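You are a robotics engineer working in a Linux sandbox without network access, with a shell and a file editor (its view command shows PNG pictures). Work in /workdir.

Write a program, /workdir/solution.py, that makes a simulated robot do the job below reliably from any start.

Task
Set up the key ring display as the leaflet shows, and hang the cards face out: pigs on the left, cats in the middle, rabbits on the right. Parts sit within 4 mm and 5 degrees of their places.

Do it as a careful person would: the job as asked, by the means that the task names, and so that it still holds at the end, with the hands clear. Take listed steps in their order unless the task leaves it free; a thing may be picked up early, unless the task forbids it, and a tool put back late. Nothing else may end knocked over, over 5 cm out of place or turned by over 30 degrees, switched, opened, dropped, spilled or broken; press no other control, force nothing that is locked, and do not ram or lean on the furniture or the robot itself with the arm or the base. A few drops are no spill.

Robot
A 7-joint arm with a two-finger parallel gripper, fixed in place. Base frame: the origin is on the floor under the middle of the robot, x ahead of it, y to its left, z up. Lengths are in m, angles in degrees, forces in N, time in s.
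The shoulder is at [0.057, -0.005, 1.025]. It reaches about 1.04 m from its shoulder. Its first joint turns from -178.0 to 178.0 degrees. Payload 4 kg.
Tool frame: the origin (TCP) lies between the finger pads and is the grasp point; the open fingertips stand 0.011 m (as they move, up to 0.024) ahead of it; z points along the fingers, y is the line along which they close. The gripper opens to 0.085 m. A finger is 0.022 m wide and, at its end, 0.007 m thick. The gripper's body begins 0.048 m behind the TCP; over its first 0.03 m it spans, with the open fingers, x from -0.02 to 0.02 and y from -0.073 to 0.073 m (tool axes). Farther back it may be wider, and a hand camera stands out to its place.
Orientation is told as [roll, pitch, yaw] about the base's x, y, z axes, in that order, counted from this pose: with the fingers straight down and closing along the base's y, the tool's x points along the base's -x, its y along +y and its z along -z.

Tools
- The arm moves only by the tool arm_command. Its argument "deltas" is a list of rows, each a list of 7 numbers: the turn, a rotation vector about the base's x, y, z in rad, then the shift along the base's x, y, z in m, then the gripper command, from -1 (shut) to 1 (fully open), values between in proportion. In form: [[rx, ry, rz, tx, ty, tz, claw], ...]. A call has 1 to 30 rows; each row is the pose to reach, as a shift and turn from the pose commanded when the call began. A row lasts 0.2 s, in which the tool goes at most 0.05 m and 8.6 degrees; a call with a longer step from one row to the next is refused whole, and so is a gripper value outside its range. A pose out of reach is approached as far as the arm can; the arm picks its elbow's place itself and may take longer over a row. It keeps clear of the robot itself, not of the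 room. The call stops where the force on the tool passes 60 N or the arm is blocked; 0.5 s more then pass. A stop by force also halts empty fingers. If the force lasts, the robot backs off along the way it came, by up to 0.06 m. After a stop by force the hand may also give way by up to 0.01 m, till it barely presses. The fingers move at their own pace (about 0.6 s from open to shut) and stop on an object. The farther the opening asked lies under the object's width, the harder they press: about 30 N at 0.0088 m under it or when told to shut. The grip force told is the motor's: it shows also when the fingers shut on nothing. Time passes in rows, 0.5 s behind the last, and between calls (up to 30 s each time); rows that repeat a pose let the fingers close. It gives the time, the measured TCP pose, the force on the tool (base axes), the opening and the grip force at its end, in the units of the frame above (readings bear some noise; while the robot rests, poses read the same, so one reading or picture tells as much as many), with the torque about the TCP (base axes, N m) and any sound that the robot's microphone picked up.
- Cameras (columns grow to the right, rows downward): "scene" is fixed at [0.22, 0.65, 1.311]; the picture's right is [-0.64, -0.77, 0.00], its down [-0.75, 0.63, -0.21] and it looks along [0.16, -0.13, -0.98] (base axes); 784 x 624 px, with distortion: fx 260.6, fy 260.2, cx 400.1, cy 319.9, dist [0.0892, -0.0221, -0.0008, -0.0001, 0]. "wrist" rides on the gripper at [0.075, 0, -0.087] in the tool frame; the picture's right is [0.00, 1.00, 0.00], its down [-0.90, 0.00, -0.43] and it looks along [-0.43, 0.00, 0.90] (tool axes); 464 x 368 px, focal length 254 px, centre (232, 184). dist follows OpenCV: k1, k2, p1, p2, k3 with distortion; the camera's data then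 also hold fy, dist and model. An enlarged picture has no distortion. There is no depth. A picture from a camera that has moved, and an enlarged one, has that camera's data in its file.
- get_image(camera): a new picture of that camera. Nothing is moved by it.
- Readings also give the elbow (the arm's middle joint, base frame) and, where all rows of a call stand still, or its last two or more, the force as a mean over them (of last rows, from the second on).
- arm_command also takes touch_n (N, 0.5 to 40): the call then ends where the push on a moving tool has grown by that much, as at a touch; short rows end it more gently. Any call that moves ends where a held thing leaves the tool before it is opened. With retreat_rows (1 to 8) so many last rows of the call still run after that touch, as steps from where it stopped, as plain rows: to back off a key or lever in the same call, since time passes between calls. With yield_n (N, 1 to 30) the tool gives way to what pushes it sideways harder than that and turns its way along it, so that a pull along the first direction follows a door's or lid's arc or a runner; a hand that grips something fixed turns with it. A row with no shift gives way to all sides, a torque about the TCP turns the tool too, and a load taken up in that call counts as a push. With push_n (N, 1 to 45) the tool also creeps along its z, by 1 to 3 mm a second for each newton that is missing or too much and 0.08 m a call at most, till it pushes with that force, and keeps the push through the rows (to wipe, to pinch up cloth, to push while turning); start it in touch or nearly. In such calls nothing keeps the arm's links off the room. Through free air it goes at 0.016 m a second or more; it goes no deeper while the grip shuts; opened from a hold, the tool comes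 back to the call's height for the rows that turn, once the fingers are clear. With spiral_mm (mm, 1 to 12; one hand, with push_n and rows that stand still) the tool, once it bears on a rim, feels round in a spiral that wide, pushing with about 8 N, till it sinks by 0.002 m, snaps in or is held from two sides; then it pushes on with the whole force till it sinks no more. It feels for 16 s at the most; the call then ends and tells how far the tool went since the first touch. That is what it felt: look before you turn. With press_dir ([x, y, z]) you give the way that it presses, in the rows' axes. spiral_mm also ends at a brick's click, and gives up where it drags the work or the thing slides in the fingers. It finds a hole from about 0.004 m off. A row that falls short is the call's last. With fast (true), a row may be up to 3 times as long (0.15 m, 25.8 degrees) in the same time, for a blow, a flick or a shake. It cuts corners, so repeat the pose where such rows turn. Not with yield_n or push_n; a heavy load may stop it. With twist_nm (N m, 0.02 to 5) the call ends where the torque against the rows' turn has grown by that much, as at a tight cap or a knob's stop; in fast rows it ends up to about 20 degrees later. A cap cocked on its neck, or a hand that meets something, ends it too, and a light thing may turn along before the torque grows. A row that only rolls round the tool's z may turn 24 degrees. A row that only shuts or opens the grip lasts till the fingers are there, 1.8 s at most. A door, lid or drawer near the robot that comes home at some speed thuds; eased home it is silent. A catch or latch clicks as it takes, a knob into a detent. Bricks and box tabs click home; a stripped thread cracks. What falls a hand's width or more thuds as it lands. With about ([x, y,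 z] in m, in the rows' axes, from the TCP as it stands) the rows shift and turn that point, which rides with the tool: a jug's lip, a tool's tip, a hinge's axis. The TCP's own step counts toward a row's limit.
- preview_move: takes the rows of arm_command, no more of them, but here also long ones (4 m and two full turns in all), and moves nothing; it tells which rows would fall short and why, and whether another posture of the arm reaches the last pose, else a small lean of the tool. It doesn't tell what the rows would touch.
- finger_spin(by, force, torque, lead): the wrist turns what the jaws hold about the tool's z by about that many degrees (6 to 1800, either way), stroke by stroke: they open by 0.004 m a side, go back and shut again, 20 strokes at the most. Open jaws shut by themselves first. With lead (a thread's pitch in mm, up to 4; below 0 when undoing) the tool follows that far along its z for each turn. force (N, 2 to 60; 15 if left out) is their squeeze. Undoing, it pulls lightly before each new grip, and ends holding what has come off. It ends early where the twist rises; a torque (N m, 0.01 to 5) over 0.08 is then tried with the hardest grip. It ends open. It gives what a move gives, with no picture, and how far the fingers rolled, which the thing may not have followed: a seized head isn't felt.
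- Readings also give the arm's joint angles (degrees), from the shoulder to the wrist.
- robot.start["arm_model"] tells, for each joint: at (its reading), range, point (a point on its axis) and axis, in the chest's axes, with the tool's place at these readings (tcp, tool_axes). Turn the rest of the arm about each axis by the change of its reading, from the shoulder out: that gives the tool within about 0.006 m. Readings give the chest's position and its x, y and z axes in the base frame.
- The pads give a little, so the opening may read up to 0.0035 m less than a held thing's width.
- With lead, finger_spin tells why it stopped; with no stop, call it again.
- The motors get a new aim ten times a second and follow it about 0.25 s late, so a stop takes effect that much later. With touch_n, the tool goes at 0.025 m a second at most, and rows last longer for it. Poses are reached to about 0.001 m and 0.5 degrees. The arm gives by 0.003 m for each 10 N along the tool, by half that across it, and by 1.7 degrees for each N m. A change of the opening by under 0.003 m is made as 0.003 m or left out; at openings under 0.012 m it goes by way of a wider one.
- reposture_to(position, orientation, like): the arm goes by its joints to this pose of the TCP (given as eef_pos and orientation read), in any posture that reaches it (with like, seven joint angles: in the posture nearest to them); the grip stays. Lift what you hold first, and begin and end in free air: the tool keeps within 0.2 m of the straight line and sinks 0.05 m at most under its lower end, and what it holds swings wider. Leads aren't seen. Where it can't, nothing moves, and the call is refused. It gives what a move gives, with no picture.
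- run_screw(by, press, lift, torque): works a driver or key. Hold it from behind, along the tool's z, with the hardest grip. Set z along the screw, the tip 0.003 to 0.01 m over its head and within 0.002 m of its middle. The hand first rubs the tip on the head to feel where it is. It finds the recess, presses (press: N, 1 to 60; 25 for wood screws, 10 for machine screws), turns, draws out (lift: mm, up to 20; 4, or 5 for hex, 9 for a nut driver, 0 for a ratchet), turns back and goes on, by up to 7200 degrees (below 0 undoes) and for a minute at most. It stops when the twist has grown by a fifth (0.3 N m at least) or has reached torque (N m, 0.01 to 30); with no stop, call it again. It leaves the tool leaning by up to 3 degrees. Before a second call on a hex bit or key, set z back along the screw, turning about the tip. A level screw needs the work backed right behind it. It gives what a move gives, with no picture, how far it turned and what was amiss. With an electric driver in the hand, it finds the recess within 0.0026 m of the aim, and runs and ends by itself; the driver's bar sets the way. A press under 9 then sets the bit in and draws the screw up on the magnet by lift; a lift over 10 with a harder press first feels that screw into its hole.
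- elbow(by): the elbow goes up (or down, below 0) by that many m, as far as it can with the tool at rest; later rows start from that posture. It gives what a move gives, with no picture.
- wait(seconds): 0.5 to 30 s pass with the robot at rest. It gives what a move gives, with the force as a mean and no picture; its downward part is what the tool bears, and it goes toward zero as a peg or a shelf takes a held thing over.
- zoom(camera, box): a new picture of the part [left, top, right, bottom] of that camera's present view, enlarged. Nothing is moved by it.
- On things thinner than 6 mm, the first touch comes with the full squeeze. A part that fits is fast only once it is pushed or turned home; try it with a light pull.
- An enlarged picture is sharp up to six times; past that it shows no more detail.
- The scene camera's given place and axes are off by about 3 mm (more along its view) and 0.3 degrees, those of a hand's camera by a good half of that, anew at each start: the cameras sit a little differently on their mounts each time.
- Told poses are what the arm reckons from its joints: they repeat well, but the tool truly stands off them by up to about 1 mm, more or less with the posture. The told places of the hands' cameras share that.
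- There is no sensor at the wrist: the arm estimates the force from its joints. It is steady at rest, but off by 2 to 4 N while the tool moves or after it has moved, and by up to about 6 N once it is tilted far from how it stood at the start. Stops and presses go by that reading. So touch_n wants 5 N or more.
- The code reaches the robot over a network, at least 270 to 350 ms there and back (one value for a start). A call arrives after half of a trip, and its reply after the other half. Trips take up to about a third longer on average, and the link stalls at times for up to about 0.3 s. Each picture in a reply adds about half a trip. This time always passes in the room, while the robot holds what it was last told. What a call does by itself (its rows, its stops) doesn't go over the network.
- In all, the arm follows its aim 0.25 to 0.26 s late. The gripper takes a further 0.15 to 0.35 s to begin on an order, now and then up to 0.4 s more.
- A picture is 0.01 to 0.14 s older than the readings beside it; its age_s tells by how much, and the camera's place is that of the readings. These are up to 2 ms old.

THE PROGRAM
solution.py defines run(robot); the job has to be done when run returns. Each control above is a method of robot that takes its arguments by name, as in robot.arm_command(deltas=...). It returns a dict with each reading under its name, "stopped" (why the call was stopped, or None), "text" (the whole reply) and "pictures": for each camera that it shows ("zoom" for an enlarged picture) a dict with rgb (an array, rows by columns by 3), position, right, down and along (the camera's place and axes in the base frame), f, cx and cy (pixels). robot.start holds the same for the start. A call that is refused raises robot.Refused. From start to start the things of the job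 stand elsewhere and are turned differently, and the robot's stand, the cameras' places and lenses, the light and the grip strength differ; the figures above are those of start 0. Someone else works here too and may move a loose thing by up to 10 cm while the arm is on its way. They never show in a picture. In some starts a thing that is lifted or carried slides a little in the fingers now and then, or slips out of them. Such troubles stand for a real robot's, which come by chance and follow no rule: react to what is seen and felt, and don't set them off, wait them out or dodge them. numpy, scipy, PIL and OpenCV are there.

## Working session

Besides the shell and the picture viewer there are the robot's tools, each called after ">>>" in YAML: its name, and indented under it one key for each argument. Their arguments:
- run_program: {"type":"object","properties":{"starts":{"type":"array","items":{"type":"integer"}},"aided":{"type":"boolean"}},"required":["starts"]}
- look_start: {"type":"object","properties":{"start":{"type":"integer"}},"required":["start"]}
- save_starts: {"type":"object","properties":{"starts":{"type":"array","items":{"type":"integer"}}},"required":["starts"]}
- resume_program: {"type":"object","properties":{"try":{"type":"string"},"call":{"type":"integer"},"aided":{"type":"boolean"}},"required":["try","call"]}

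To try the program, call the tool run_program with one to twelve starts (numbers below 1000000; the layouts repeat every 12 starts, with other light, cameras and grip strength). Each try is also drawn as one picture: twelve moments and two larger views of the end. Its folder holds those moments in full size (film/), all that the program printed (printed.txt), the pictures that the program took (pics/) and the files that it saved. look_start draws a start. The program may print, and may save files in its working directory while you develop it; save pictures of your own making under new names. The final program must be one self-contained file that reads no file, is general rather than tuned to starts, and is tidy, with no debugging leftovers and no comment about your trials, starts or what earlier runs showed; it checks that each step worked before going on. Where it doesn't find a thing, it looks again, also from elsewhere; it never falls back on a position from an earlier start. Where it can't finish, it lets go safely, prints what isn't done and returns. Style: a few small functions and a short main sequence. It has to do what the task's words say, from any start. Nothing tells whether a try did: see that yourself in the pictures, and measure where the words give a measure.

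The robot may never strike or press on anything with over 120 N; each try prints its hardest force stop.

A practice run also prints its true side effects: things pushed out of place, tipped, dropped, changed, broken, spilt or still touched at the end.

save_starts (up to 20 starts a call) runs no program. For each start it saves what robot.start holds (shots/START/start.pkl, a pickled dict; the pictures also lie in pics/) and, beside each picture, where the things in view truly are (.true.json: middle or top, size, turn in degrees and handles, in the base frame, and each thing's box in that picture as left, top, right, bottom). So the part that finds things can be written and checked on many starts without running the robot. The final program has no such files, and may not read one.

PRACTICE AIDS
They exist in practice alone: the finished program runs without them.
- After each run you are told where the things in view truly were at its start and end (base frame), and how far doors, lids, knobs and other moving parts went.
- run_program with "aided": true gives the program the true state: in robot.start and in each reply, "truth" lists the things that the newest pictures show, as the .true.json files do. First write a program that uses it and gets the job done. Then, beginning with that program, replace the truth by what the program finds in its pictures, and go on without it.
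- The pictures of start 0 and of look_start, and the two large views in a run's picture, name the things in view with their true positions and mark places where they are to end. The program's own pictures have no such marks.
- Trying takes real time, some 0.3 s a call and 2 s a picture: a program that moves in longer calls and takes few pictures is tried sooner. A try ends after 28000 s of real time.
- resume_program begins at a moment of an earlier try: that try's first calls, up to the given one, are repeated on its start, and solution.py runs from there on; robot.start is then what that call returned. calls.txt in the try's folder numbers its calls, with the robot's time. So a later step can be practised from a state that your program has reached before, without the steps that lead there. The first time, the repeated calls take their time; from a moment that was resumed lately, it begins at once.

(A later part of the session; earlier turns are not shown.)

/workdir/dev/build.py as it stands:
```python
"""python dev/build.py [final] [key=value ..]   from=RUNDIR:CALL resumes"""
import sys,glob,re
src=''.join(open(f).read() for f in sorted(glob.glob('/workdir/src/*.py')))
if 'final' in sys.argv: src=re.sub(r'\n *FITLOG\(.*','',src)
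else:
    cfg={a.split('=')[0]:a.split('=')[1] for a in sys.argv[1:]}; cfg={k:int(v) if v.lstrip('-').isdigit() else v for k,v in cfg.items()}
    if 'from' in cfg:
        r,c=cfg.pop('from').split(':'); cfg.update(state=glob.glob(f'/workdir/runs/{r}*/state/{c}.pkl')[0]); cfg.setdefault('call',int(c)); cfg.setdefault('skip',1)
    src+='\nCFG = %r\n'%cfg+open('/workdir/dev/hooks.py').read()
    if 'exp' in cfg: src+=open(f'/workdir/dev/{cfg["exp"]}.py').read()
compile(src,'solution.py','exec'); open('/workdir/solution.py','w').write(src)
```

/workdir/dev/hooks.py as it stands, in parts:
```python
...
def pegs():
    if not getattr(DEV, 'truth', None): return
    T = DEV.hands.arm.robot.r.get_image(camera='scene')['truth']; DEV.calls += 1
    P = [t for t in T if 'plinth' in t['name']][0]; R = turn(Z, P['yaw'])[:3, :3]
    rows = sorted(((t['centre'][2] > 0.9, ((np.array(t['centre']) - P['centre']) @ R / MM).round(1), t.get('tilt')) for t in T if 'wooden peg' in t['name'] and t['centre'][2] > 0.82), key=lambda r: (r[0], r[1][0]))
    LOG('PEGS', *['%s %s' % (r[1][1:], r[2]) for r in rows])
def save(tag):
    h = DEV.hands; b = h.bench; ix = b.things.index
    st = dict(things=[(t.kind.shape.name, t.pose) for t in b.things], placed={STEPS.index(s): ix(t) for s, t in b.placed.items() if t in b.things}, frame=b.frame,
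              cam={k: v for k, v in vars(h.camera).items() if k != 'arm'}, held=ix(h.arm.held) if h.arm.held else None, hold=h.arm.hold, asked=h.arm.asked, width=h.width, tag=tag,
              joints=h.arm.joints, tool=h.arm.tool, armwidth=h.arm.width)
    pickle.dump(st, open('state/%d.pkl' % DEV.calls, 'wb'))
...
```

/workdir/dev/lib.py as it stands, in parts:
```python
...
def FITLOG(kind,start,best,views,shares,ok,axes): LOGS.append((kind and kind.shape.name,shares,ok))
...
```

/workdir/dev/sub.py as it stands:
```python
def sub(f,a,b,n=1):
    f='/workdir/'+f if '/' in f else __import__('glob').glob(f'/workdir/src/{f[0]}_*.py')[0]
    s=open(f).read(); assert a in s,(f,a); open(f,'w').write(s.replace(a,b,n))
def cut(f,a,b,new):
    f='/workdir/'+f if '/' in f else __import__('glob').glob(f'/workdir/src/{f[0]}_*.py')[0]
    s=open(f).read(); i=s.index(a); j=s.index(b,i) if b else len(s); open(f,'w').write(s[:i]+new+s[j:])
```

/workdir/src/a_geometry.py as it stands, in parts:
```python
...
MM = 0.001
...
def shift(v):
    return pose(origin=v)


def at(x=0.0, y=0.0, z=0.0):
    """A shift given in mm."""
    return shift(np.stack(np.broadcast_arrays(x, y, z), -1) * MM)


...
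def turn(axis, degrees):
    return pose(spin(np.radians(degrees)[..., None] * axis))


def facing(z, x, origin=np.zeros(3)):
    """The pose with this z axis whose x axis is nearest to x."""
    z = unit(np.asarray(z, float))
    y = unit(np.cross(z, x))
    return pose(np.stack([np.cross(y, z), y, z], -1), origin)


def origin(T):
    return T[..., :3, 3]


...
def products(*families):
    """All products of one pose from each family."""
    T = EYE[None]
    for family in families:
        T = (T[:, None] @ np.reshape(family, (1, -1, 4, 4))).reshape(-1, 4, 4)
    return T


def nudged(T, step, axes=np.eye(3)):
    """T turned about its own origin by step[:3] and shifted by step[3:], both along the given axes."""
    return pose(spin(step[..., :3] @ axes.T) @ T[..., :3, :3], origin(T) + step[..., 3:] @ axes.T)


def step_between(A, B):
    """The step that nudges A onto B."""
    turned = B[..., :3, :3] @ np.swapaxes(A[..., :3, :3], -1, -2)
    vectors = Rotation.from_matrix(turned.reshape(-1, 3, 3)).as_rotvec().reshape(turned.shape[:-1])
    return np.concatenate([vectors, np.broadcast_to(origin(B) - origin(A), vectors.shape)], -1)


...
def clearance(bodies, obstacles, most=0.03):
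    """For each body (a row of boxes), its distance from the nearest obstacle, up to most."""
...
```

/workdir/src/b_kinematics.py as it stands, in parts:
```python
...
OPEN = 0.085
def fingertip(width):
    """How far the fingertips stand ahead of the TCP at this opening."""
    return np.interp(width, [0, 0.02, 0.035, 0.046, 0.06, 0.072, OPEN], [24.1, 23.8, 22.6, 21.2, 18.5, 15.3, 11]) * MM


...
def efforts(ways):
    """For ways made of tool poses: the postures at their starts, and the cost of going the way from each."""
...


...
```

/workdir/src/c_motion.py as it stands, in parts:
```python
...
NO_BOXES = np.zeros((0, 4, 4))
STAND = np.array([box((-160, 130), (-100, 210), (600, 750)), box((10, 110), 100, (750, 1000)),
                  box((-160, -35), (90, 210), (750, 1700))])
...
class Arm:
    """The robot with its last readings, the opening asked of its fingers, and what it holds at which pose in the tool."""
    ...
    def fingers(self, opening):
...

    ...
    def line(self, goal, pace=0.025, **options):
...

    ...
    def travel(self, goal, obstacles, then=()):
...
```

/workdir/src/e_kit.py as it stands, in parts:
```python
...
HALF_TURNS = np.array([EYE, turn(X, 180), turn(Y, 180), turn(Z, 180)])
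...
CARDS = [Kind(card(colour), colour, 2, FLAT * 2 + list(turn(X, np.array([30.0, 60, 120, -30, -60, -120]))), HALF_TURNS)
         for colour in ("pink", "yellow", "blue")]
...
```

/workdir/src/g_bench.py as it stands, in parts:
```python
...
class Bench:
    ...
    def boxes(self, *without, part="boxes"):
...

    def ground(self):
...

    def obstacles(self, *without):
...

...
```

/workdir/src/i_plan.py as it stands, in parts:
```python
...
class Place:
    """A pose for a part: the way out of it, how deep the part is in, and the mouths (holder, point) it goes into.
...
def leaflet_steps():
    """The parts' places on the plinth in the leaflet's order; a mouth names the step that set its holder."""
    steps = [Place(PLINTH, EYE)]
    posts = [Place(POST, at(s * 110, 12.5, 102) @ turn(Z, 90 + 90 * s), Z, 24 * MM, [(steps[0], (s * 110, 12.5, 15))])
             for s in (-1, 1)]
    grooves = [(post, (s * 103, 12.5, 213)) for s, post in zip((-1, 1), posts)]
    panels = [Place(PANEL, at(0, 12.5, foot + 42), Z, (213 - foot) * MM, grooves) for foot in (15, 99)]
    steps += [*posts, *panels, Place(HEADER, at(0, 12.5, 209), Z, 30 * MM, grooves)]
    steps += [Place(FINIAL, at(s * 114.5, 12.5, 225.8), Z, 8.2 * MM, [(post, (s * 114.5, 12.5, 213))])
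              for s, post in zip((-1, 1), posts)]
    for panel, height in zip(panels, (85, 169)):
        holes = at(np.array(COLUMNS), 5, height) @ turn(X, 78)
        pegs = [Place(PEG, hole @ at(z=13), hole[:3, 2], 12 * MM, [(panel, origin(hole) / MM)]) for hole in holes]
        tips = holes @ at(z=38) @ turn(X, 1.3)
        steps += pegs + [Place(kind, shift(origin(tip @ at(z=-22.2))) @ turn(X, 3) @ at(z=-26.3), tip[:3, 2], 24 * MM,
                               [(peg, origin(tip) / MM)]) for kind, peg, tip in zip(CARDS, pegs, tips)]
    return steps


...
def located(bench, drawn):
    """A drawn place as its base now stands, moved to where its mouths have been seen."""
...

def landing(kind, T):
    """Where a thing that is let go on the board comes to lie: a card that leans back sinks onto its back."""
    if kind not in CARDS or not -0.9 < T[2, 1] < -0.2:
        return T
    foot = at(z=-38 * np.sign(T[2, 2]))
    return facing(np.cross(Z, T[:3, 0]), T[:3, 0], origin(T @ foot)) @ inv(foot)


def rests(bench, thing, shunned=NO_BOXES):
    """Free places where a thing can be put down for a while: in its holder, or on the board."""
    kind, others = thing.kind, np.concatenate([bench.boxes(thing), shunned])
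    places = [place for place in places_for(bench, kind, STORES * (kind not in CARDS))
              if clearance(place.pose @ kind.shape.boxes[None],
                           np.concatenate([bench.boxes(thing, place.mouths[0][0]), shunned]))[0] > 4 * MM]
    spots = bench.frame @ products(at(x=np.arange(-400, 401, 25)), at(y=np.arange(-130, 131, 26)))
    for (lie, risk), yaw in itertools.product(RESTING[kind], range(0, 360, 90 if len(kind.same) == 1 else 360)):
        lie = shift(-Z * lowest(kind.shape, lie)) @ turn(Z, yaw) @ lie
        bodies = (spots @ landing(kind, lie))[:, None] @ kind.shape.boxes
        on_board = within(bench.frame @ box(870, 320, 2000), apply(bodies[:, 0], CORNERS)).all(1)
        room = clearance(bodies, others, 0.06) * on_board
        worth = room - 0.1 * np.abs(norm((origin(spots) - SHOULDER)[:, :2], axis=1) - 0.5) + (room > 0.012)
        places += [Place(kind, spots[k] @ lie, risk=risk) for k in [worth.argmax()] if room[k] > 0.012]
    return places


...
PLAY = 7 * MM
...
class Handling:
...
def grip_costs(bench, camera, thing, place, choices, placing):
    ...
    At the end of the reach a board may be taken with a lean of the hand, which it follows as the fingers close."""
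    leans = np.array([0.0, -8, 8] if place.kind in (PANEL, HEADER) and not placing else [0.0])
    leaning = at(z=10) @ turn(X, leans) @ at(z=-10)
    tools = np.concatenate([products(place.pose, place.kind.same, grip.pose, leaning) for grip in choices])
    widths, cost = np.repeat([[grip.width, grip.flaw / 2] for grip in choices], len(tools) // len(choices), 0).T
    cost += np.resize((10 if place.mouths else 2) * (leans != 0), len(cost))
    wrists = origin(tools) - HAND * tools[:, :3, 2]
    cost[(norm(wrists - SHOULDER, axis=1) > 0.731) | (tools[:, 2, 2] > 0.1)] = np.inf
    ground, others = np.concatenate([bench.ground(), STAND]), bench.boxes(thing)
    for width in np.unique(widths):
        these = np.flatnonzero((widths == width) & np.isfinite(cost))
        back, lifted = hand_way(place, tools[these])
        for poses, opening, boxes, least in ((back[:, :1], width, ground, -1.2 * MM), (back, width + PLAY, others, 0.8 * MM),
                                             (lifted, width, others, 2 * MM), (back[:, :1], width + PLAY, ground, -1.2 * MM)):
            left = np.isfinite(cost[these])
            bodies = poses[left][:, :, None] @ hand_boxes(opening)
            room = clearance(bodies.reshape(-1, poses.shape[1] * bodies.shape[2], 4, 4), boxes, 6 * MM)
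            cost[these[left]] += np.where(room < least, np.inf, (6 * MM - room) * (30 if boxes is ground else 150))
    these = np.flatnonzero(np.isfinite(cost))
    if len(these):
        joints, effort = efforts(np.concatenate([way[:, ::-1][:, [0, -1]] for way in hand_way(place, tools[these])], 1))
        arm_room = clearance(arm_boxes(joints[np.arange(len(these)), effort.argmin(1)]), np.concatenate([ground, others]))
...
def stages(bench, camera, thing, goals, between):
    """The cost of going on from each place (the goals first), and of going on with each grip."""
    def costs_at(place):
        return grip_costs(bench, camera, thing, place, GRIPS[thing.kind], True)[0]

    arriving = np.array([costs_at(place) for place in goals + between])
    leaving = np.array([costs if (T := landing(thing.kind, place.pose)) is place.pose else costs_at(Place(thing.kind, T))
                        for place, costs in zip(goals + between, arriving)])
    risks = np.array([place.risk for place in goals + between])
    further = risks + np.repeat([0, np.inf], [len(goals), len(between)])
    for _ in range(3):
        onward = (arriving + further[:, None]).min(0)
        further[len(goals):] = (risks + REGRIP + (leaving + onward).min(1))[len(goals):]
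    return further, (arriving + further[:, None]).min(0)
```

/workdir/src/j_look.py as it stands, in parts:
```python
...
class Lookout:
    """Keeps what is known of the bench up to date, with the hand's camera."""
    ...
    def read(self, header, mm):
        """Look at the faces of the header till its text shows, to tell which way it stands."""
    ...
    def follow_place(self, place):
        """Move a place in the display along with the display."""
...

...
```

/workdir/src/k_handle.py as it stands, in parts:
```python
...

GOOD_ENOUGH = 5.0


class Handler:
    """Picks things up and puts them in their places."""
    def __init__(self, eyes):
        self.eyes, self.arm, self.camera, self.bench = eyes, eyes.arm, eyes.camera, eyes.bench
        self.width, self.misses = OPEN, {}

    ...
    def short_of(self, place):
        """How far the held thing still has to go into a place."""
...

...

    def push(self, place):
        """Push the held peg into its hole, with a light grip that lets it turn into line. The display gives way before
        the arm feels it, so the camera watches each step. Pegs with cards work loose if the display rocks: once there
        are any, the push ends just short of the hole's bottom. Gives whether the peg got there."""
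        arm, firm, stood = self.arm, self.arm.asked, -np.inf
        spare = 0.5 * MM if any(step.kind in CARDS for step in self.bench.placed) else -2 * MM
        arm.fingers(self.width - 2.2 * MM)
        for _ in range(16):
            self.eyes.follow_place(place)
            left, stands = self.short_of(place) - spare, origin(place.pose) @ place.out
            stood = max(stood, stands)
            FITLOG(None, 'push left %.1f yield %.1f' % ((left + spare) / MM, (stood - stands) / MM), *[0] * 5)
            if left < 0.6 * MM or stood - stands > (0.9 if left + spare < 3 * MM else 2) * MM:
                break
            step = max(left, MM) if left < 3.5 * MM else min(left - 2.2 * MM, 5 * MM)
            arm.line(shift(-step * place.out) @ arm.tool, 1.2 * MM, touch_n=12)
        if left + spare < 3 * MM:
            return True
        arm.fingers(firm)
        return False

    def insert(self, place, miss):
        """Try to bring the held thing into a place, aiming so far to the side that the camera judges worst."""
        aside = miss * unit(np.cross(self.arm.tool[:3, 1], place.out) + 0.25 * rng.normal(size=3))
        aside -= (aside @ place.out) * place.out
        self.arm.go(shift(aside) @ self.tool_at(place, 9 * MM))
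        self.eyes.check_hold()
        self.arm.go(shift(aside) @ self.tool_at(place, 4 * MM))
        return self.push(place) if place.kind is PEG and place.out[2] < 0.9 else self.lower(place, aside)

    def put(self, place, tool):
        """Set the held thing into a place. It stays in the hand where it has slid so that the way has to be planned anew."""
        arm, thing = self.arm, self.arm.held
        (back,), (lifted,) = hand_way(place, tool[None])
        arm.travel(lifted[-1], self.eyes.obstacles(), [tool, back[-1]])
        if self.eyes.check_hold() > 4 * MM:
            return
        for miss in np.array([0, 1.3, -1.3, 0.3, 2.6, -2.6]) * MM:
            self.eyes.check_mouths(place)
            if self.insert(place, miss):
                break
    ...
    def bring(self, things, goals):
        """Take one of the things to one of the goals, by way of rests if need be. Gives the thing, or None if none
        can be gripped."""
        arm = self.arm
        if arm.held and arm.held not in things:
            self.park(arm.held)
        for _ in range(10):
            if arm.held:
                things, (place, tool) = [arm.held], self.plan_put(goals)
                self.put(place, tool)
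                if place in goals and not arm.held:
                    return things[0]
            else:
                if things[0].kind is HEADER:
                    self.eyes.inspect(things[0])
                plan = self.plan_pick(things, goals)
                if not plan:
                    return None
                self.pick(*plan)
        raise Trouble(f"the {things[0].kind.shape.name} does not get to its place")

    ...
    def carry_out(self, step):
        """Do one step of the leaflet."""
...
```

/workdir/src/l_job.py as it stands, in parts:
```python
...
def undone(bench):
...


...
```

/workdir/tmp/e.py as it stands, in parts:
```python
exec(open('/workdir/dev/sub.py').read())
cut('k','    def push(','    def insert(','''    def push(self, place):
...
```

View /workdir/tmp/a.png

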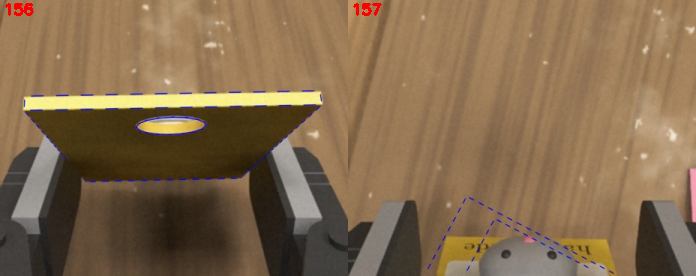

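```bash
cd /workdir && python - <<'EOF'
exec(open('dev/sub.py').read())
cut('i', "def landing(kind, T):", "def rests(", '''def topples(kind, T):
    """Whether a thing that is let go on the board at this pose falls over: a card that leans back sinks onto its back."""
    return kind in CARDS and -0.9 < T[2, 1] < -0.2


def landing(kind, T, share=1.0):
    """Where a thing that is let go on the board comes to lie, or is after that share of its way there."""
    if not topples(kind, T):
        return T
    foot = T @ at(z=-38 * np.sign(T[2, 2]))
    return nudged(foot, share * step_between(foot, facing(np.cross(Z, T[:3, 0]), T[:3, 0], origin(foot)))) @ inv(foot) @ T


''')
sub('i', '''    ground, others = np.concatenate([bench.ground(), STAND]), bench.boxes(thing)
''', '''    ground, others = np.concatenate([bench.ground(), STAND]), bench.boxes(thing)
    if placing and topples(place.kind, place.pose):
        others = np.concatenate([others, products(landing(place.kind, place.pose, np.linspace([0], [1], 7)), place.kind.shape.boxes)])
''')
sub('i', '''np.array([costs if (T := landing(thing.kind, place.pose)) is place.pose else costs_at(Place(thing.kind, T))
''', '''np.array([costs_at(Place(thing.kind, landing(thing.kind, place.pose))) if topples(thing.kind, place.pose) else costs
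''')
sub('i', "(lifted, width, others, 2 * MM)", "(lifted, width, apart_from_it, 2 * MM)")
sub('i', '''    ground, others = np.concatenate([bench.ground(), STAND]), bench.boxes(thing)
    if placing''', '''    ground, others = np.concatenate([bench.ground(), STAND]), bench.boxes(thing)
    apart_from_it = others
    if placing''')
EOF
sed -n '/^def nudged/,/^def /p;/^def products/,/^def /p;/^def step_between/,/^def /p' src/a_geometry.py; sed -n '/^def hand_boxes/,/^def /p' src/*.py; cat tmp/p.py
```

```text
def products(*families):
    """All products of one pose from each family."""
    T = EYE[None]
    for family in families:
        T = (T[:, None] @ np.reshape(family, (1, -1, 4, 4))).reshape(-1, 4, 4)
    return T


def nudged(T, step, axes=np.eye(3)):
def nudged(T, step, axes=np.eye(3)):
    """T turned about its own origin by step[:3] and shifted by step[3:], both along the given axes."""
    return pose(spin(step[..., :3] @ axes.T) @ T[..., :3, :3], origin(T) + step[..., 3:] @ axes.T)


def step_between(A, B):
def step_between(A, B):
    """The step that nudges A onto B."""
    turned = B[..., :3, :3] @ np.swapaxes(A[..., :3, :3], -1, -2)
    vectors = Rotation.from_matrix(turned.reshape(-1, 3, 3)).as_rotvec().reshape(turned.shape[:-1])
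    return np.concatenate([vectors, np.broadcast_to(origin(B) - origin(A), vectors.shape)], -1)


def apart(A, B):
def hand_boxes(width):
    """The two pads, the backs of the fingers, then the rest of the hand up to the wrist, in the tool frame."""
    w, tip = width / 2 / MM, fingertip(width) / MM
    return np.array([box(22, (s * w, s * (w + 7.5)), (tip - 38, tip)) for s in (-1, 1)]
                    + [box(14, (s * w, s * (w + 13.5)), (tip - 38, tip - 7)) for s in (-1, 1)]
                    + [box(28, 2 * w + 34, (tip - 46, tip - 38)), box(39, 2 * w + 70, (tip - 60, tip - 45)),
                       box(39, 124 + 0.6 * w, (-100, tip - 60)), box(76, 84, (-200, -100)),
                       box((-53, -30), 30, (-122, -84)), box((40, 97), 28, (-125, -83)),
                       box((33, 79), 92, (-170, -134)), box(88, 88, (-355, -200))])


def hand_screens(width):
import time; t=time.time()
exec(open('dev/lib.py').read())
if len(sys.argv)<3: print('load',time.time()-t,{k.shape.name:len(g) for k,g in GRIPS.items()})
cam=HandCamera.__new__(HandCamera); cam.lens=LENS; cam.mount=EYE; cam.f=254; cam.centre=np.array([232,184]); cam.size=np.array([464,368])
import os; b=float(os.environ.get('B',545))
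def show(g): return '%.0f@%s z%s x%s'%(g.width/MM,(origin(g.pose@shift(Z*fingertip(g.width)))/MM).round().astype(int),g.pose[:3,2].round(1),g.pose[:3,0].round(1))
for k in map(int,sys.argv[1:]):
    B=benchof(k); P=B.one(PLINTH); sh=apply(inv(B.frame),SHOULDER[None])[0]/MM; P.pose=B.frame@at(0,sh[1]+b,15); B.placed[STEPS[0]]=P
    for th in B.things:
        if th is not P and th.kind in GRIPS and clearance(th.boxes[None],P.boxes)[0]<0.012: th.pose=rests(B,th,P.pose@box(330,400,100)[None])[0].pose
    print(sh[:2].round(),end=' '); out=[]; t0=time.time()
    for st in STEPS[1:]:
        t=time.time(); goal=located(B,st); G=GRIPS[st.kind]; best=None
        for between in (0,1):
            for th in [q for q in B.all(st.kind) if q not in B.placed.values()][:2]:
                R=rests(B,th) if between else []
                fur,on=stages(B,cam,th,[goal],R); c,_=grip_costs(B,cam,th,place_of(B,th),G,False); j=(c+on).argmin()
                if best is None or (c+on)[j]<best[0]: best=((c+on)[j],th,j,c[j],between,np.isfinite(c).sum(),np.isfinite(on).sum())
            if best[0]<5: break
        tot,th,j,c,between,n1,n2=best
        if len(sys.argv)<3: print(st.kind.shape.name,round(tot,1),round(c,1),'via'*between,n1,n2,show(G[j]),round(time.time()-t,1))
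        else: out.append('%s%.1f%s'%(st.kind.shape.name[:2],tot,'v'*between+('(%d,%d)'%(n1,n2) if tot>99 else '')))
        th.pose=goal.pose; B.placed[st]=th
    print(k,*out,round(time.time()-t0))
```

```bash
cd /workdir && python - <<'EOF'
exec(open('dev/sub.py').read())
cut('i', "    apart_from_it = others\n", "    for width in np.unique(widths)", '''    fall = landing(place.kind, place.pose, np.linspace([0], [1], 7)) if placing and topples(place.kind, place.pose) else NO_BOXES
    around = np.concatenate([others, products(fall, place.kind.shape.boxes)])
''')
sub('i', "(lifted, width, apart_from_it, 2 * MM)", "(lifted, width, others, 2 * MM)")
sub('i', "(back, width + PLAY, others, 0.8 * MM)", "(back, width + PLAY, around, 0.8 * MM)")
EOF
export OMP_NUM_THREADS=1 OPENBLAS_NUM_THREADS=1; python dev/build.py from=029:409 call=408 last=19 troubles=0 limit=2400 && time python tmp/p.py 5 7
```

```text
[ 249. -462.] 5 po2.1v po5.0v pa1.9 pa1.4 he0.7 fi0.9 fi0.6 pe0.2 pe0.3 pe0.4 pi5.3v ye2.4 bl1.8 pe0.2 pe0.2 pe0.2 pi6.6v ye4.4v bl2.1 23Traceback (most recent call last):
  File "/workdir/tmp/p.py", line 10, in <module>
    if th is not P and th.kind in GRIPS and clearance(th.boxes[None],P.boxes)[0]<0.012: th.pose=rests(B,th,P.pose@box(330,400,100)[None])[0].pose
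                                                                                                ~~~~~~~~~~~~~~~~~~~~~~~~~~~~~~~~~~~~~~~~~^^^
IndexError: list index out of range

real	0m24.742s
user	0m23.702s
sys	0m1.009s
```

>>> resume_program:
  try: "029_start5"
  call: 408
  aided: true

```text
start 5: the program ran to its end; ended at 1409 s after 365 calls; force stops 0; side effects: none; picture: runs/044_start5/film.png
truly, at the start (base frame, m): display plinth middle [0.286, 0.607, 0.764], turned -52.0 degrees; grooved post middle [-0.094, 0.618, 0.764], turned 43.0 degrees; grooved post middle [-0.048, 0.665, 0.764], turned 43.0 degrees; peg panel middle [0.081, 0.804, 0.797], turned -44.0 degrees; dark wooden peg middle [0.308, 0.316, 0.78], turned -44.0 degrees; pig key ring card middle [0.528, 0.421, 0.756], turned 28.0 degrees; dark wooden peg middle [0.348, 0.278, 0.78], turned -44.0 degrees; cat key ring card middle [0.549, 0.351, 0.761], turned -44.0 degrees; dark wooden peg middle [0.387, 0.24, 0.78], turned -44.0 degrees; rabbit key ring card middle [0.427, 0.428, 0.792], turned -44.0 degrees; peg panel middle [0.043, 0.765, 0.797], turned -44.0 degrees; dark wooden peg middle [0.27, 0.277, 0.78], turned -44.0 degrees; pig key ring card middle [0.596, 0.229, 0.744], turned 73.0 degrees; dark wooden peg middle [0.31, 0.239, 0.78], turned -44.0 degrees; cat key ring card middle [0.378, 0.378, 0.792], turned -44.0 degrees; dark wooden peg middle [0.35, 0.201, 0.78], turned -44.0 degrees
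truly, at the end (base frame, m): display plinth middle [0.263, 0.567, 0.764], turned -45.0 degrees; grooved post middle [0.35, 0.499, 0.866], turned 135.0 degrees; grooved post middle [0.194, 0.654, 0.866], turned -44.0 degrees; peg panel middle [0.271, 0.577, 0.905], turned -45.0 degrees; dark wooden peg middle [0.3, 0.518, 0.935], turned -36.0 degrees; pig key ring card middle [0.205, 0.599, 0.82], turned -45.0 degrees; dark wooden peg middle [0.299, 0.518, 0.849], turned -43.0 degrees; cat key ring card middle [0.549, 0.354, 0.76], turned -44.0 degrees; dark wooden peg middle [0.213, 0.606, 0.934], turned -48.0 degrees; rabbit key ring card middle [0.295, 0.513, 0.82], turned -45.0 degrees; peg panel middle [0.271, 0.577, 0.821], turned -45.0 degrees; dark wooden peg middle [0.256, 0.562, 0.934], turned -41.0 degrees; pig key ring card middle [0.06, 0.501, 0.756], turned -134.0 degrees; dark wooden peg middle [0.256, 0.561, 0.849], turned -44.0 degrees; cat key ring card middle [0.252, 0.557, 0.82], turned -43.0 degrees; dark wooden peg middle [0.211, 0.604, 0.849], turned -45.0 degrees
Trouble: the pink card does not get to its place
halt troubles
calls 764 real 459 troubles 1
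```

```bash
cd /workdir && grep -v "fit#" runs/044_start5/log.txt | grep -v "grasp\|pick\|inspect\|REFUSED\|carry" | cut -c1-200
```

```text
422 31s put rest pink card[-100 -104 1] x[0 -1 0] z[1 0 0] 
430 53s insert 0.0 -> True left -0.0 
445 69s put step11 pink card[-66 76 76] x[1 0 0] z[0 -0.1 1] 
459 87s insert 0.0 -> True left -0.0 
464 92s PEGS [-7.8 86] 84 [-7.1 87] 81 [-7.1 87] 81
476 105s put step12 yellow card[-4 77 77] x[1 0 0] z[0 -0.1 1] 
492 122s insert 0.0 -> True left -0.4 
497 127s PEGS [-7.8 86] 84 [-7.1 86] 84 [-7.1 87] 81
510 141s put step13 blue card[60 77 77] x[1 0 0] z[0 -0.1 1] 
526 157s insert 0.0 -> True left -0.2 
531 163s PEGS [-7.8 86] 85 [-7.8 86] 84 [-7.1 86] 83
544 178s put step14 peg[-66 79 186] x[1 0 0] z[0 -1 0.2] 
557 191s push left 15.9 yield 0.0
559 193s push left 11.5 yield 0.4
561 197s push left 5.6 yield 0.1
563 200s push left 3.0 yield 0.0
565 202s push left 0.6 yield 0.3
565 202s insert 0.0 -> True left 0.6 
570 208s PEGS [-7.8 86] 85 [-7.8 86] 85 [-7.8 86] 85 [-7.8 171] 81
582 222s put step15 peg[-4 78 186] x[1 0 0] z[0 -1 0.2] 
596 238s push left 18.3 yield 0.0
598 240s push left 13.4 yield 0.0
600 243s push left 8.1 yield 0.1
602 247s push left 3.0 yield 0.3
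604 250s push left 0.6 yield 0.0
604 250s insert 0.0 -> True left 0.6 
609 255s PEGS [-8.5 86] 85 [-8.5 86] 85 [-7.8 86] 85 [-7.8 171] 81 [-8.5 170] 83
620 270s put step16 peg[60 78 187] x[1 0 0] z[0 -1 0.2] 
633 285s push left 18.7 yield 0.0
635 287s push left 13.4 yield 0.0
637 290s push left 11.4 yield 3.6
638 293s insert 0.0 -> False left 11.4 
649 305s push left 15.8 yield 0.0
651 307s push left 11.8 yield 0.0
653 311s push left 6.6 yield 0.0
655 314s push left 2.8 yield 0.3
657 318s push left 0.4 yield 0.3
657 318s insert 1.3 -> True left 0.4 
662 323s PEGS [-9.2 85] 86 [-9.2 85] 86 [-8.5 85] 86 [-7.8 170] 82 [-8.5 170] 83 [-8.5 171] 81
675 339s put rest pink card[-100 -104 12] x[0 1 0] z[1 0 -0.2] 
683 350s insert 0.0 -> True left -0.3 
703 376s put rest pink card[-100 -104 36] x[0 -1 0] z[0.3 0 1] 
713 390s insert 0.0 -> True left -0.5 
733 420s put rest pink card[-100 -104 1] x[-1 0 0] z[0 -1 0] 
740 428s insert 0.0 -> True left 0.3 
754 447s put rest pink card[-100 -104 1] x[0 -1 0] z[1 0 0] 
760 455s insert 0.0 -> True left -0.4 
764 459s END t 1408.3
```

```bash
cd /workdir && sed -n '/^609/,/^649/p' runs/044_start5/log.txt | cut -c1-150 | grep -v REFUSED | tail -32;  sed -n '/^713/,$p' runs/044_start5/log.txt | cut -c1-170 | grep -v REFUSED; grep "card" runs/044_start5/log.txt | sed -n '/^445/,/^531/p' | cut -c1-150
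```

```text
609 255s PEGS [-8.5 86] 85 [-8.5 86] 85 [-7.8 86] 85 [-7.8 171] 81 [-8.5 170] 83
609 255s carry_out step16 peg
609 256s pick peg[207 -62 32] x[1 0 0] z[0 0 1] grip8@[1 0 16] z[0.7 0 -0.7] x[-0.7 0 -0.7] 
613 260s fit#81 peg [0.89 0.96] [-0.1 0 6.3] [2.1 0.1 -0.6] ERR [2 1 -0.2]
615 262s fit#82 peg [0.73 0.95] [0.1 0 0] [-1.7 0.8 -0.7] ERR [0.2 0.4 -0.8]
615 262s fit#83 peg [0.81 0.98] [-4.4 -9.2 -4.7] [-3.8 1 -1.6] ERR [-1.9 -1.2 -1.5]
618 266s grasp -> True w8.1 g27
620 269s fit#84 peg [0.87 0.93] [0 0 -0.1] [0.1 -0.6 0.4] ERR [-1 0.1 -1.2]
620 270s put step16 peg[60 78 187] x[1 0 0] z[0 -1 0.2] 
623 274s fit#85 peg [0.85 0.81] [-0.2 -0.1 0.2] [-0.7 0.4 0] ERR [-1.5 -0.1 -0.2]
624 275s fit#86 plinth [0.8 0.69] [-0.4 -0.1 0.1] [-1 -1.1 -0.7] ERR [-1.1 -0.5 -1.2]
628 280s fit#87 panel [0.8 0.85] [0.6 -1.1 -0.1] [0.2 -0.1 1.7] ERR [-0.4 -0.1 0.9]
630 282s fit#88 peg [0.87 0.9] [-0.2 0 0.2] [0.1 0.2 0.3] ERR [-1.6 0.7 -0.2]
633 285s fit#89 plinth [0.79 0.62] [-0.4 0 -0.2] [1.1 -0.7 -0.2] ERR [-0.7 0.3 -1.1]
633 285s push left 18.7 yield 0.0
635 286s fit#90 plinth [0.77 0.66] [-0.2 -0.2 0.1] [0.2 -0.8 0.3] ERR [-0.9 0.8 -0.4]
635 287s fit#91 plinth [0.77 0.66] [-0.7 -0.3 0.4] [-3.4 -0.2 -2.4] ERR [-0.9 0.8 -0.4]
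635 287s fit#92 plinth [0.77 0.66] [1.8 0.6 4.2] [-0.6 3.5 1] ERR [-0.9 0.8 -0.3]
635 287s push left 13.4 yield 0.0
637 290s fit#93 plinth [0.74 0.51] [-0.9 0.9 0] [0.3 -0.5 0.8] ERR [-1.1 0.9 0.7]
637 290s fit#94 plinth [0.73 0.53] [-0.9 1.2 0.8] [0.6 -1.5 0.9] ERR [-0.7 0.9 0.5]
637 290s fit#95 plinth [0.75 0.53] [-1.8 2 -1] [-0.8 -1.1 0.8] ERR [-0.5 0.9 0.5]
637 290s push left 11.4 yield 3.6
638 293s insert 0.0 -> False left 11.4 
640 296s fit#96 plinth [0.78 0.74] [-0.2 -0.1 -0.1] [-2.8 -3.1 -1.2] ERR [-1 0.6 -0.3]
640 296s fit#97 plinth [0.78 0.74] [-0.4 -0.1 -0.2] [-4.2 -5.1 -2.1] ERR [-1 0.8 -0.2]
644 300s fit#98 panel [0.87 0.86] [0.3 -0.3 0.1] [-0.2 0.4 0.3] ERR [-0.6 0.9 0.2]
646 302s fit#99 peg [0.86 0.91] [-0.3 -0.1 0.3] [-1.1 0.1 0] ERR [-1.2 0.4 -1.3]
649 304s fit#100 plinth [0.76 0.64] [-0.2 -0.3 0.1] [0.9 -0.2 -0.1] ERR [-0.8 1.5 -0.1]
713 390s insert 0.0 -> True left -0.5 
715 392s inspect pink card[-74 -104 0] x[0 -1 0] z[1 0 0] 
718 397s fit#131 pink card [0.95 1] [-0.5 0.5 -0.4] [3.3 -4.1 1] ERR [0.2 0 -6.2]
718 397s pick pink card[-68 -105 1] x[0 -1 0] z[1 0 0] grip46@[0 -6 6] z[0 0.7 -0.7] x[0 0.7 0.7] 
722 401s fit#132 pink card [0.91 1] [0.3 -0.3 0.2] [-0.1 0.3 -1.2] ERR [-0.1 0.2 -7.3]
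722 403s pick pink card[-69 -104 0] x[0 -1 0] z[1 0 0] grip76@[8 -1 0] z[-0.3 1 0] x[1 0.3 0] 
726 410s fit#133 pink card [0.91 1] [0.2 -0.3 0] [-0.6 -0.4 0.6] ERR [-0.2 -0.5 -6.7]
728 412s fit#134 pink card [0.93 1] [0.1 0 0] [0.1 0.1 -0.1] ERR [-0.2 -0.4 -6.8]
731 415s grasp -> True w76.0 g15
733 418s fit#135 pink card [0.9 1] [-0.2 0.1 -0.4] [0.9 -0.9 1.3] ERR [0.2 -0.7 -0.6]
733 420s put rest pink card[-100 -104 1] x[-1 0 0] z[0 -1 0] 
736 425s fit#136 pink card [0.91 1] [-0.1 -0.1 -0.1] [-1 0.9 -0.3] ERR [-1 -0.4 -0.6]
738 426s fit#137 pink card [0.92 1] [0.2 0.1 0.1] [-0.2 -0.4 0.8] ERR [-1.8 -0.7 -0.6]
740 428s insert 0.0 -> True left 0.3 
742 430s inspect pink card[-100 -104 1] x[-1 0 0] z[0 -1 0] 
744 432s fit#138 pink card [0.96 1] [-0.3 -0.3 0.3] [-1 0.6 0.2] ERR [-1.4 -1.4 -6.2]
744 434s pick pink card[-101 -104 1] x[-1 0 0] z[0 -1 0] grip46@[0 1 6] z[0 1 0] x[0 0 -1] 
747 438s fit#139 pink card [0.91 1] [0.2 0.1 0] [0.7 0.4 -0.3] ERR [-1.2 -0.6 -6.5]
749 439s fit#140 pink card [0.89 1] [0 -0.1 0] [-0.1 0 0.2] ERR [-1.2 -0.6 -6.3]
752 443s grasp -> True w46.1 g16
754 445s fit#141 pink card [0.91 1] [0.2 -0.1 0] [0 -0.2 1.2] ERR [-1.2 -0.5 -0.8]
754 447s put rest pink card[-100 -104 1] x[0 -1 0] z[1 0 0] 
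756 452s fit#142 pink card [0.86 1] [0 -0.1 -0.1] [0.1 -0.4 -0.1] ERR [-1.6 -1.2 -0.9]
758 453s fit#143 pink card [0.87 1] [-0.1 0 0.1] [-0.1 -0.4 0.1] ERR [-0.7 -0.7 -0.9]
760 455s insert 0.0 -> True left -0.4 
762 457s inspect pink card[-100 -104 1] x[0 -1 0] z[1 0 0] 
764 459s fit#144 pink card [0.96 1] [0.1 -0.1 0.4] [0.3 0 0.2] ERR [0 -0.9 -6.1]
764 459s TROUBLE Trouble('the pink card does not get to its place') ['carry_out', 'bring']
764 459s END t 1408.3
445 69s fit#9 pink card [0.9 1] [-0.4 -0.4 -0.5] [0.5 -0.5 1.3] ERR [-0.3 -0.1 -0.8]
445 69s put step11 pink card[-66 76 76] x[1 0 0] z[0 -0.1 1] 
448 75s fit#10 pink card [0.9 1] [0 0 0] [-1.5 0.4 0.3] ERR [-3.1 -0.3 -1.4]
455 82s fit#14 pink card [0.89 1] [0 -0.1 0.1] [0.5 0.1 0.4] ERR [-2.9 -0.5 -1.2]
463 91s fit#16 pink card [0.87 0.96] [0.1 0 -0.4] [-2.3 -1.6 -3.1] ERR [-2.4 4.9 1]
464 92s carry_out step12 yellow card
464 92s pick yellow card[214 38 43] x[1 0 0] z[0 -0.1 1] grip46@[0 -8 20] z[0 0.5 -0.9] x[0 -0.9 -0.5] 
469 98s fit#17 yellow card [0.89 1] [-1.3 1.7 0] [-0.3 0.4 -0.5] ERR [-0.2 6.3 -0.6]
471 100s fit#18 yellow card [0.88 1] [0 0 0] [0.1 0.1 0] ERR [-0.1 6.4 -0.6]
476 105s fit#19 yellow card [0.87 1] [-0.2 -1.4 -0.2] [-0.8 -0.6 0.8] ERR [-0.4 0.9 -1.5]
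476 105s put step12 yellow card[-4 77 77] x[1 0 0] z[0 -0.1 1] 
479 110s fit#20 yellow card [0.91 1] [0 -0.5 0] [0 0.3 -0.8] ERR [-0.4 0 -0.2]
488 118s fit#25 yellow card [0.88 1] [0.1 -0.2 0.2] [0.2 -0.4 0] ERR [-0.8 0.2 -0.1]
496 126s fit#29 yellow card [0.93 0.92] [-0.8 0.4 1.5] [-1.3 -0.4 -4.1] ERR [-0.4 5.8 0.1]
497 127s carry_out step13 blue card
497 127s pick blue card[214 107 44] x[1 0 0] z[0 -0.1 1] grip46@[0 -3 20] z[0 0.7 -0.7] x[0 0.7 0.7] 
503 133s fit#30 blue card [0.91 1] [0 -0.2 0.2] [-1.2 1.1 -0.8] ERR [-2.2 6.8 -0.6]
505 135s fit#31 blue card [0.91 1] [0 0 0] [0 0 -0.1] ERR [-2.2 6.8 -0.7]
510 140s fit#32 blue card [0.94 0.86] [-0.1 0.5 0.3] [0.6 0 0] ERR [-2 0.6 -2.2]
510 141s put step13 blue card[60 77 77] x[1 0 0] z[0 -0.1 1] 
515 147s fit#33 blue card [0.94 1] [0 0 0.1] [0.4 0 -0.2] ERR [-2.1 -0.3 -1.6]
522 153s fit#36 blue card [0.9 0.92] [0.1 0 -0.1] [-0.4 -0.2 -0.6] ERR [-2.8 0 -0.7]
530 161s fit#40 blue card [0.88 0.86] [-0.5 -0.1 1.1] [-0.5 -0.2 -2.6] ERR [-2.5 5.7 0.6]
662 323s carry_out step17 pink card
662 326s pick pink card[475 76 6] x[-0.5 0.9 0] z[0.9 0.4 -0.2] grip46@[0 -5 10] z[0 -1 0.3] x[0 0.3 1] 
667 331s fit#119 pink card [0.98 1] [-0.9 0.5 0] [2.3 1.7 -4.7] ERR [1.4 1.8 5.7]
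670 332s fit#120 pink card [0.94 1] [0 0.2 0] [-0.2 0.2 -0.3] ERR [1.2 1.9 5.4]
675 336s fit#121 pink card [0.91 1] [-0.4 0.6 0] [-0.4 -0.4 -0.3] ERR [-0.9 0.7 -1.6]
675 339s put rest pink card[-100 -104 12] x[0 1 0] z[1 0 -0.2] 
679 347s fit#122 pink card [0.91 1] [-0.1 0.3 0] [0.6 0 -0.3] ERR [-0.4 -0.3 -0.9]
681 348s fit#123 pink card [0.91 1] [-0.1 0.2 0] [0.1 0.4 -0.3] ERR [-0.1 -0.6 -1.2]
685 352s inspect pink card[-100 -104 12] x[0 1 0] z[1 0 -0.2] 
687 353s fit#124 pink card [0.99 1] [0 0.5 0.1] [0.9 0.4 -1.6] ERR [1.6 -0.2 6.1]
687 356s pick pink card[-100 -103 11] x[0 1 0] z[1 0 -0.2] grip46@[0 3 20] z[0 -0.7 -0.7] x[0 0.7 -0.7] 
693 363s fit#125 pink card [0.92 1] [0.3 -0.3 0] [-0.3 -1.3 -1.6] ERR [2.3 -1.4 4.4]
693 365s pick pink card[-99 -104 9] x[0 1 0] z[1 0 -0.2] grip46@[0 3 6] z[0 -0.7 -0.7] x[0 0.7 -0.7] 
696 368s fit#126 pink card [0.93 1] [-0.1 0.1 -0.1] [0.2 0.3 -0.2] ERR [2.2 -1 4.2]
698 370s fit#127 pink card [0.91 1] [0.2 0 0] [-0.2 0.2 0.1] ERR [1.9 -1.1 4.3]
703 374s fit#128 pink card [0.97 1] [0.3 0.1 0.3] [0.4 -0.3 0.6] ERR [0 -1.6 -2.3]
703 376s put rest pink card[-100 -104 36] x[0 -1 0] z[0.3 0 1] 
709 387s fit#129 pink card [0.92 1] [-0.1 0.1 -0.1] [0.6 -0.1 0.7] ERR [-1.7 -0.4 -1]
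711 389s fit#130 pink card [0.92 1] [0.2 0 0.2] [0.5 -0.1 0.4] ERR [-1.4 -0.3 -1.4]
715 392s inspect pink card[-74 -104 0] x[0 -1 0] z[1 0 0] 
718 397s fit#131 pink card [0.95 1] [-0.5 0.5 -0.4] [3.3 -4.1 1] ERR [0.2 0 -6.2]
718 397s pick pink card[-68 -105 1] x[0 -1 0] z[1 0 0] grip46@[0 -6 6] z[0 0.7 -0.7] x[0 0.7 0.7] 
722 401s fit#132 pink card [0.91 1] [0.3 -0.3 0.2] [-0.1 0.3 -1.2] ERR [-0.1 0.2 -7.3]
722 403s pick pink card[-69 -104 0] x[0 -1 0] z[1 0 0] grip76@[8 -1 0] z[-0.3 1 0] x[1 0.3 0] 
726 410s fit#133 pink card [0.91 1] [0.2 -0.3 0] [-0.6 -0.4 0.6] ERR [-0.2 -0.5 -6.7]
728 412s fit#134 pink card [0.93 1] [0.1 0 0] [0.1 0.1 -0.1] ERR [-0.2 -0.4 -6.8]
733 418s fit#135 pink card [0.9 1] [-0.2 0.1 -0.4] [0.9 -0.9 1.3] ERR [0.2 -0.7 -0.6]
733 420s put rest pink card[-100 -104 1] x[-1 0 0] z[0 -1 0] 
736 425s fit#136 pink card [0.91 1] [-0.1 -0.1 -0.1] [-1 0.9 -0.3] ERR [-1 -0.4 -0.6]
738 426s fit#137 pink card [0.92 1] [0.2 0.1 0.1] [-0.2 -0.4 0.8] ERR [-1.8 -0.7 -0.6]
742 430s inspect pink card[-100 -104 1] x[-1 0 0] z[0 -1 0] 
744 432s fit#138 pink card [0.96 1] [-0.3 -0.3 0.3] [-1 0.6 0.2] ERR [-1.4 -1.4 -6.2]
744 434s pick pink card[-101 -104 1] x[-1 0 0] z[0 -1 0] grip46@[0 1 6] z[0 1 0] x[0 0 -1] 
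747 438s fit#139 pink card [0.91 1] [0.2 0.1 0] [0.7 0.4 -0.3] ERR [-1.2 -0.6 -6.5]
749 439s fit#140 pink card [0.89 1] [0 -0.1 0] [-0.1 0 0.2] ERR [-1.2 -0.6 -6.3]
754 445s fit#141 pink card [0.91 1] [0.2 -0.1 0] [0 -0.2 1.2] ERR [-1.2 -0.5 -0.8]
754 447s put rest pink card[-100 -104 1] x[0 -1 0] z[1 0 0] 
756 452s fit#142 pink card [0.86 1] [0 -0.1 -0.1] [0.1 -0.4 -0.1] ERR [-1.6 -1.2 -0.9]
758 453s fit#143 pink card [0.87 1] [-0.1 0 0.1] [-0.1 -0.4 0.1] ERR [-0.7 -0.7 -0.9]
762 457s inspect pink card[-100 -104 1] x[0 -1 0] z[1 0 0] 
764 459s fit#144 pink card [0.96 1] [0.1 -0.1 0.4] [0.3 0 0.2] ERR [0 -0.9 -6.1]
764 459s TROUBLE Trouble('the pink card does not get to its place') ['carry_out', 'bring']
```

```bash
cd /workdir && python - <<'EOF'
exec(open('dev/sub.py').read())
sub('i', "at(z=-22.2))) @ turn(X, 3) @ at(z=-26.3), tip[:3, 2], 24 * MM", "at(z=-21))) @ turn(X, 3) @ at(z=-26.3), tip[:3, 2], 22.8 * MM")
sub('i', '''    ground, others = np.concatenate([bench.ground(), STAND]), bench.boxes(thing)
''', '''    sunk = min(clearance(place.pose @ place.kind.shape.boxes[None], bench.ground())[0], 0)
    ground, others = np.concatenate([shift(Z * sunk) @ bench.ground(), STAND]), bench.boxes(thing)
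''')
sub('k', "        for _ in range(10):\n            if arm.held:", "        for _ in range(16):\n            if arm.held:")
sub('k', '''            if left < 0.6 * MM or stood - stands > (0.9 if left + spare < 3 * MM else 2) * MM:
                break
            step = max(left, MM) if left < 3.5 * MM else min(left - 2.2 * MM, 5 * MM)
''', '''            if left < 0.6 * MM or stood - stands > MM:
                break
            step = max(left + spare - next(stop for stop in (10.3 * MM, 7 * MM, 3 * MM, spare - 1) if stop < left + spare - MM), MM)
''')
cut('k', "    def push(self, place):", "    def insert(", '''    def push(self, place):
        """Push the held peg into its hole, with a light grip that lets it turn into line. The display gives way before
        the arm feels it, so the camera watches each step. Gives whether the peg got there."""
        arm, firm = self.arm, self.arm.asked
        arm.fingers(self.width - 2.2 * MM)
        self.eyes.follow_place(place)
        stood = origin(place.pose)
        for stop in np.array([10.2, 7.5, 3, 0.5] + [-0.6, -1.7] * (not self.loaded_pegs())) * MM:
            arm.line(shift(-max(self.short_of(place) - stop, MM) * place.out) @ arm.tool, 1.2 * MM, touch_n=12)
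            self.eyes.follow_place(place)
            FITLOG(None, 'push left %.1f yield %.1f' % (self.short_of(place) / MM, (stood - origin(place.pose)) @ place.out / MM), *[0] * 5)
            if (stood - origin(place.pose)) @ place.out > 1.1 * MM:
                break
        if self.short_of(place) < 3 * MM:
            return True
        arm.fingers(firm)
        return False

    def loaded_pegs(self):
        return [step.mouths[0][0] for step in self.bench.placed if step.kind in CARDS]

    def press_pegs(self):
        """Pegs with cards work loose as the display is jolted. Press them home with the edge of the shut fingers."""
        arm = self.arm
        arm.fingers(0)
        for step in self.loaded_pegs():
            place = located(self.bench, step)
            tools = place.pose @ PRESSING
            room = clearance(tools[:, None] @ arm.boxes(), self.bench.boxes(self.bench.placed[step]))
            press = PRESSING[np.argmin(efforts(tools[:, None])[1].min(1) + 100 * (0.03 - room))]
            arm.travel(shift(0.03 * place.out) @ place.pose @ press, self.eyes.obstacles(), [place.pose @ press])
            for gap, pace in ((7, 25), (0.3, 1.2)):
                self.eyes.follow_place(place)
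                arm.line(shift(gap * MM * place.out) @ place.pose @ press, pace * MM, touch_n=12)
            FITLOG(None, 'pressed', *[0] * 5)
            arm.line(shift(0.03 * place.out) @ arm.tool, 5 * MM)
            FITLOG(None, pegs(), *[0] * 5)
        self.jolts = 0

''')
sub('k', "GOOD_ENOUGH = 5.0\n", '''GOOD_ENOUGH = 5.0
PRESSING = products(at(0, -4.5, 25.1), turn(X, np.array([-20.0, -30, -40, -50])), facing(-Z, Y) @ at(-11, 0, -fingertip(0) / MM),
                    HALF_TURNS[::3])
''')
sub('k', "self.width, self.misses = OPEN, {}", "self.width, self.misses, self.jolts = OPEN, {}, 0")
EOF
cat > dev/xpress.py <<'EOF'

def _run(robot):
    hands = Handler(Lookout(Arm(robot)))
    hands.press_pegs()
    for step in undone(hands.bench): hands.carry_out(step)
    pegs(); save('x'); hands.press_pegs(); save('x')
EOF
sed -n '/^def fingertip/,/^def /p' src/*.py; python dev/build.py from=044:662 call=662 exp=xpress troubles=0 limit=2400; sed -n '/^66[0-3]/p' runs/044_start5/calls.txt | cut -c1-100;  grep -n "^6[56]" runs/044_start5/moves.txt | tail -5 | cut -c1-100; tail -1 runs/044_start5/calls.txt | cut -c1-100
```

```text
def fingertip(width):
    """How far the fingertips stand ahead of the TCP at this opening."""
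    return np.interp(width, [0, 0.02, 0.035, 0.046, 0.06, 0.072, OPEN], [24.1, 23.8, 22.6, 21.2, 18.5, 15.3, 11]) * MM


def hand_boxes(width):
660 1191.3 s zoom
661 1192.3 s zoom
662 1192.9 s get_image
663 1197.6 s arm_command
162:664 rep 0 dt2.6  [ 238.7  564.5 1095.7] [ -38.1   24.5 -164.6] q [ 24  23 -64  99  42  30 -82] F
163:665 rep 0 dt2.6  [ 551.3  434.8 1070.2] [ -22.1   29.3 -178.5] q [ 10  34 -54  81  46  47 -66] F
164:666 rep 0 dt3.4  [602.1 226.3 812.9] [ -0.7   0.7 162.8] q [ 23  50   0  74   0  55 -39] F [-1.3
165:668 arm 1 dt2.3 [  3.8   0.9 -21.5] [606.7 225.6 791.9] [  0.1   0.5 162.5] q [ 23  52   1  73  
166:669 arm 1 dt1.1 [-0.8  1.6 -0.5] [606.2 227.7 791.2] [  0.6   0.6 163. ] q [ 23  52   1  72   0 
764 1408.6 s zoom
```

>>> resume_program:
  try: "044_start5"
  call: 662
  aided: true

```text
start 5: the program ran to its end; ended at 1506 s after 164 calls; force stops 0; side effects: none; picture: runs/045_start5/film.png
truly, at the start (base frame, m): display plinth middle [0.286, 0.607, 0.764], turned -52.0 degrees; grooved post middle [-0.094, 0.618, 0.764], turned 43.0 degrees; grooved post middle [-0.048, 0.665, 0.764], turned 43.0 degrees; peg panel middle [0.081, 0.804, 0.797], turned -44.0 degrees; dark wooden peg middle [0.308, 0.316, 0.78], turned -44.0 degrees; pig key ring card middle [0.528, 0.421, 0.756], turned 28.0 degrees; dark wooden peg middle [0.348, 0.278, 0.78], turned -44.0 degrees; cat key ring card middle [0.549, 0.351, 0.761], turned -44.0 degrees; dark wooden peg middle [0.387, 0.24, 0.78], turned -44.0 degrees; rabbit key ring card middle [0.427, 0.428, 0.792], turned -44.0 degrees; peg panel middle [0.043, 0.765, 0.797], turned -44.0 degrees; dark wooden peg middle [0.27, 0.277, 0.78], turned -44.0 degrees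; pig key ring card middle [0.596, 0.229, 0.744], turned 73.0 degrees; dark wooden peg middle [0.31, 0.239, 0.78], turned -44.0 degrees; cat key ring card middle [0.378, 0.378, 0.792], turned -44.0 degrees; dark wooden peg middle [0.35, 0.201, 0.78], turned -44.0 degrees
truly, at the end (base frame, m): display plinth middle [0.263, 0.567, 0.764], turned -45.0 degrees; grooved post middle [0.349, 0.499, 0.866], turned 134.0 degrees; grooved post middle [0.194, 0.654, 0.866], turned -45.0 degrees; peg panel middle [0.271, 0.577, 0.905], turned -45.0 degrees; dark wooden peg middle [0.3, 0.518, 0.934], turned -35.0 degrees; pig key ring card middle [0.205, 0.598, 0.82], turned -45.0 degrees; dark wooden peg middle [0.299, 0.518, 0.849], turned -44.0 degrees; cat key ring card middle [0.249, 0.554, 0.905], turned -44.0 degrees; dark wooden peg middle [0.212, 0.606, 0.934], turned -48.0 degrees; rabbit key ring card middle [0.296, 0.515, 0.82], turned -47.0 degrees; peg panel middle [0.271, 0.577, 0.821], turned -45.0 degrees; dark wooden peg middle [0.256, 0.562, 0.934], turned -43.0 degrees; pig key ring card middle [0.206, 0.6, 0.905], turned -45.0 degrees; dark wooden peg middle [0.255, 0.561, 0.849], turned -44.0 degrees; cat key ring card middle [0.251, 0.556, 0.82], turned -44.0 degrees; rabbit key ring card middle [0.436, 0.322, 0.792], turned -44.0 degrees
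~^^^^^^^^^
  File "solution.py", line 1843, in put
    self.eyes.check_seat(thing, place)
    ~~~~~~~~~~~~~~~~~~~~^^^^^^^^^^^^^^
  File "solution.py", line 1577, in check_seat
    raise Trouble(f"the {thing.kind.shape.name} does not sit right")
<run_path>.Trouble: the yellow card does not sit right

calls 826 real 236 troubles 0
```

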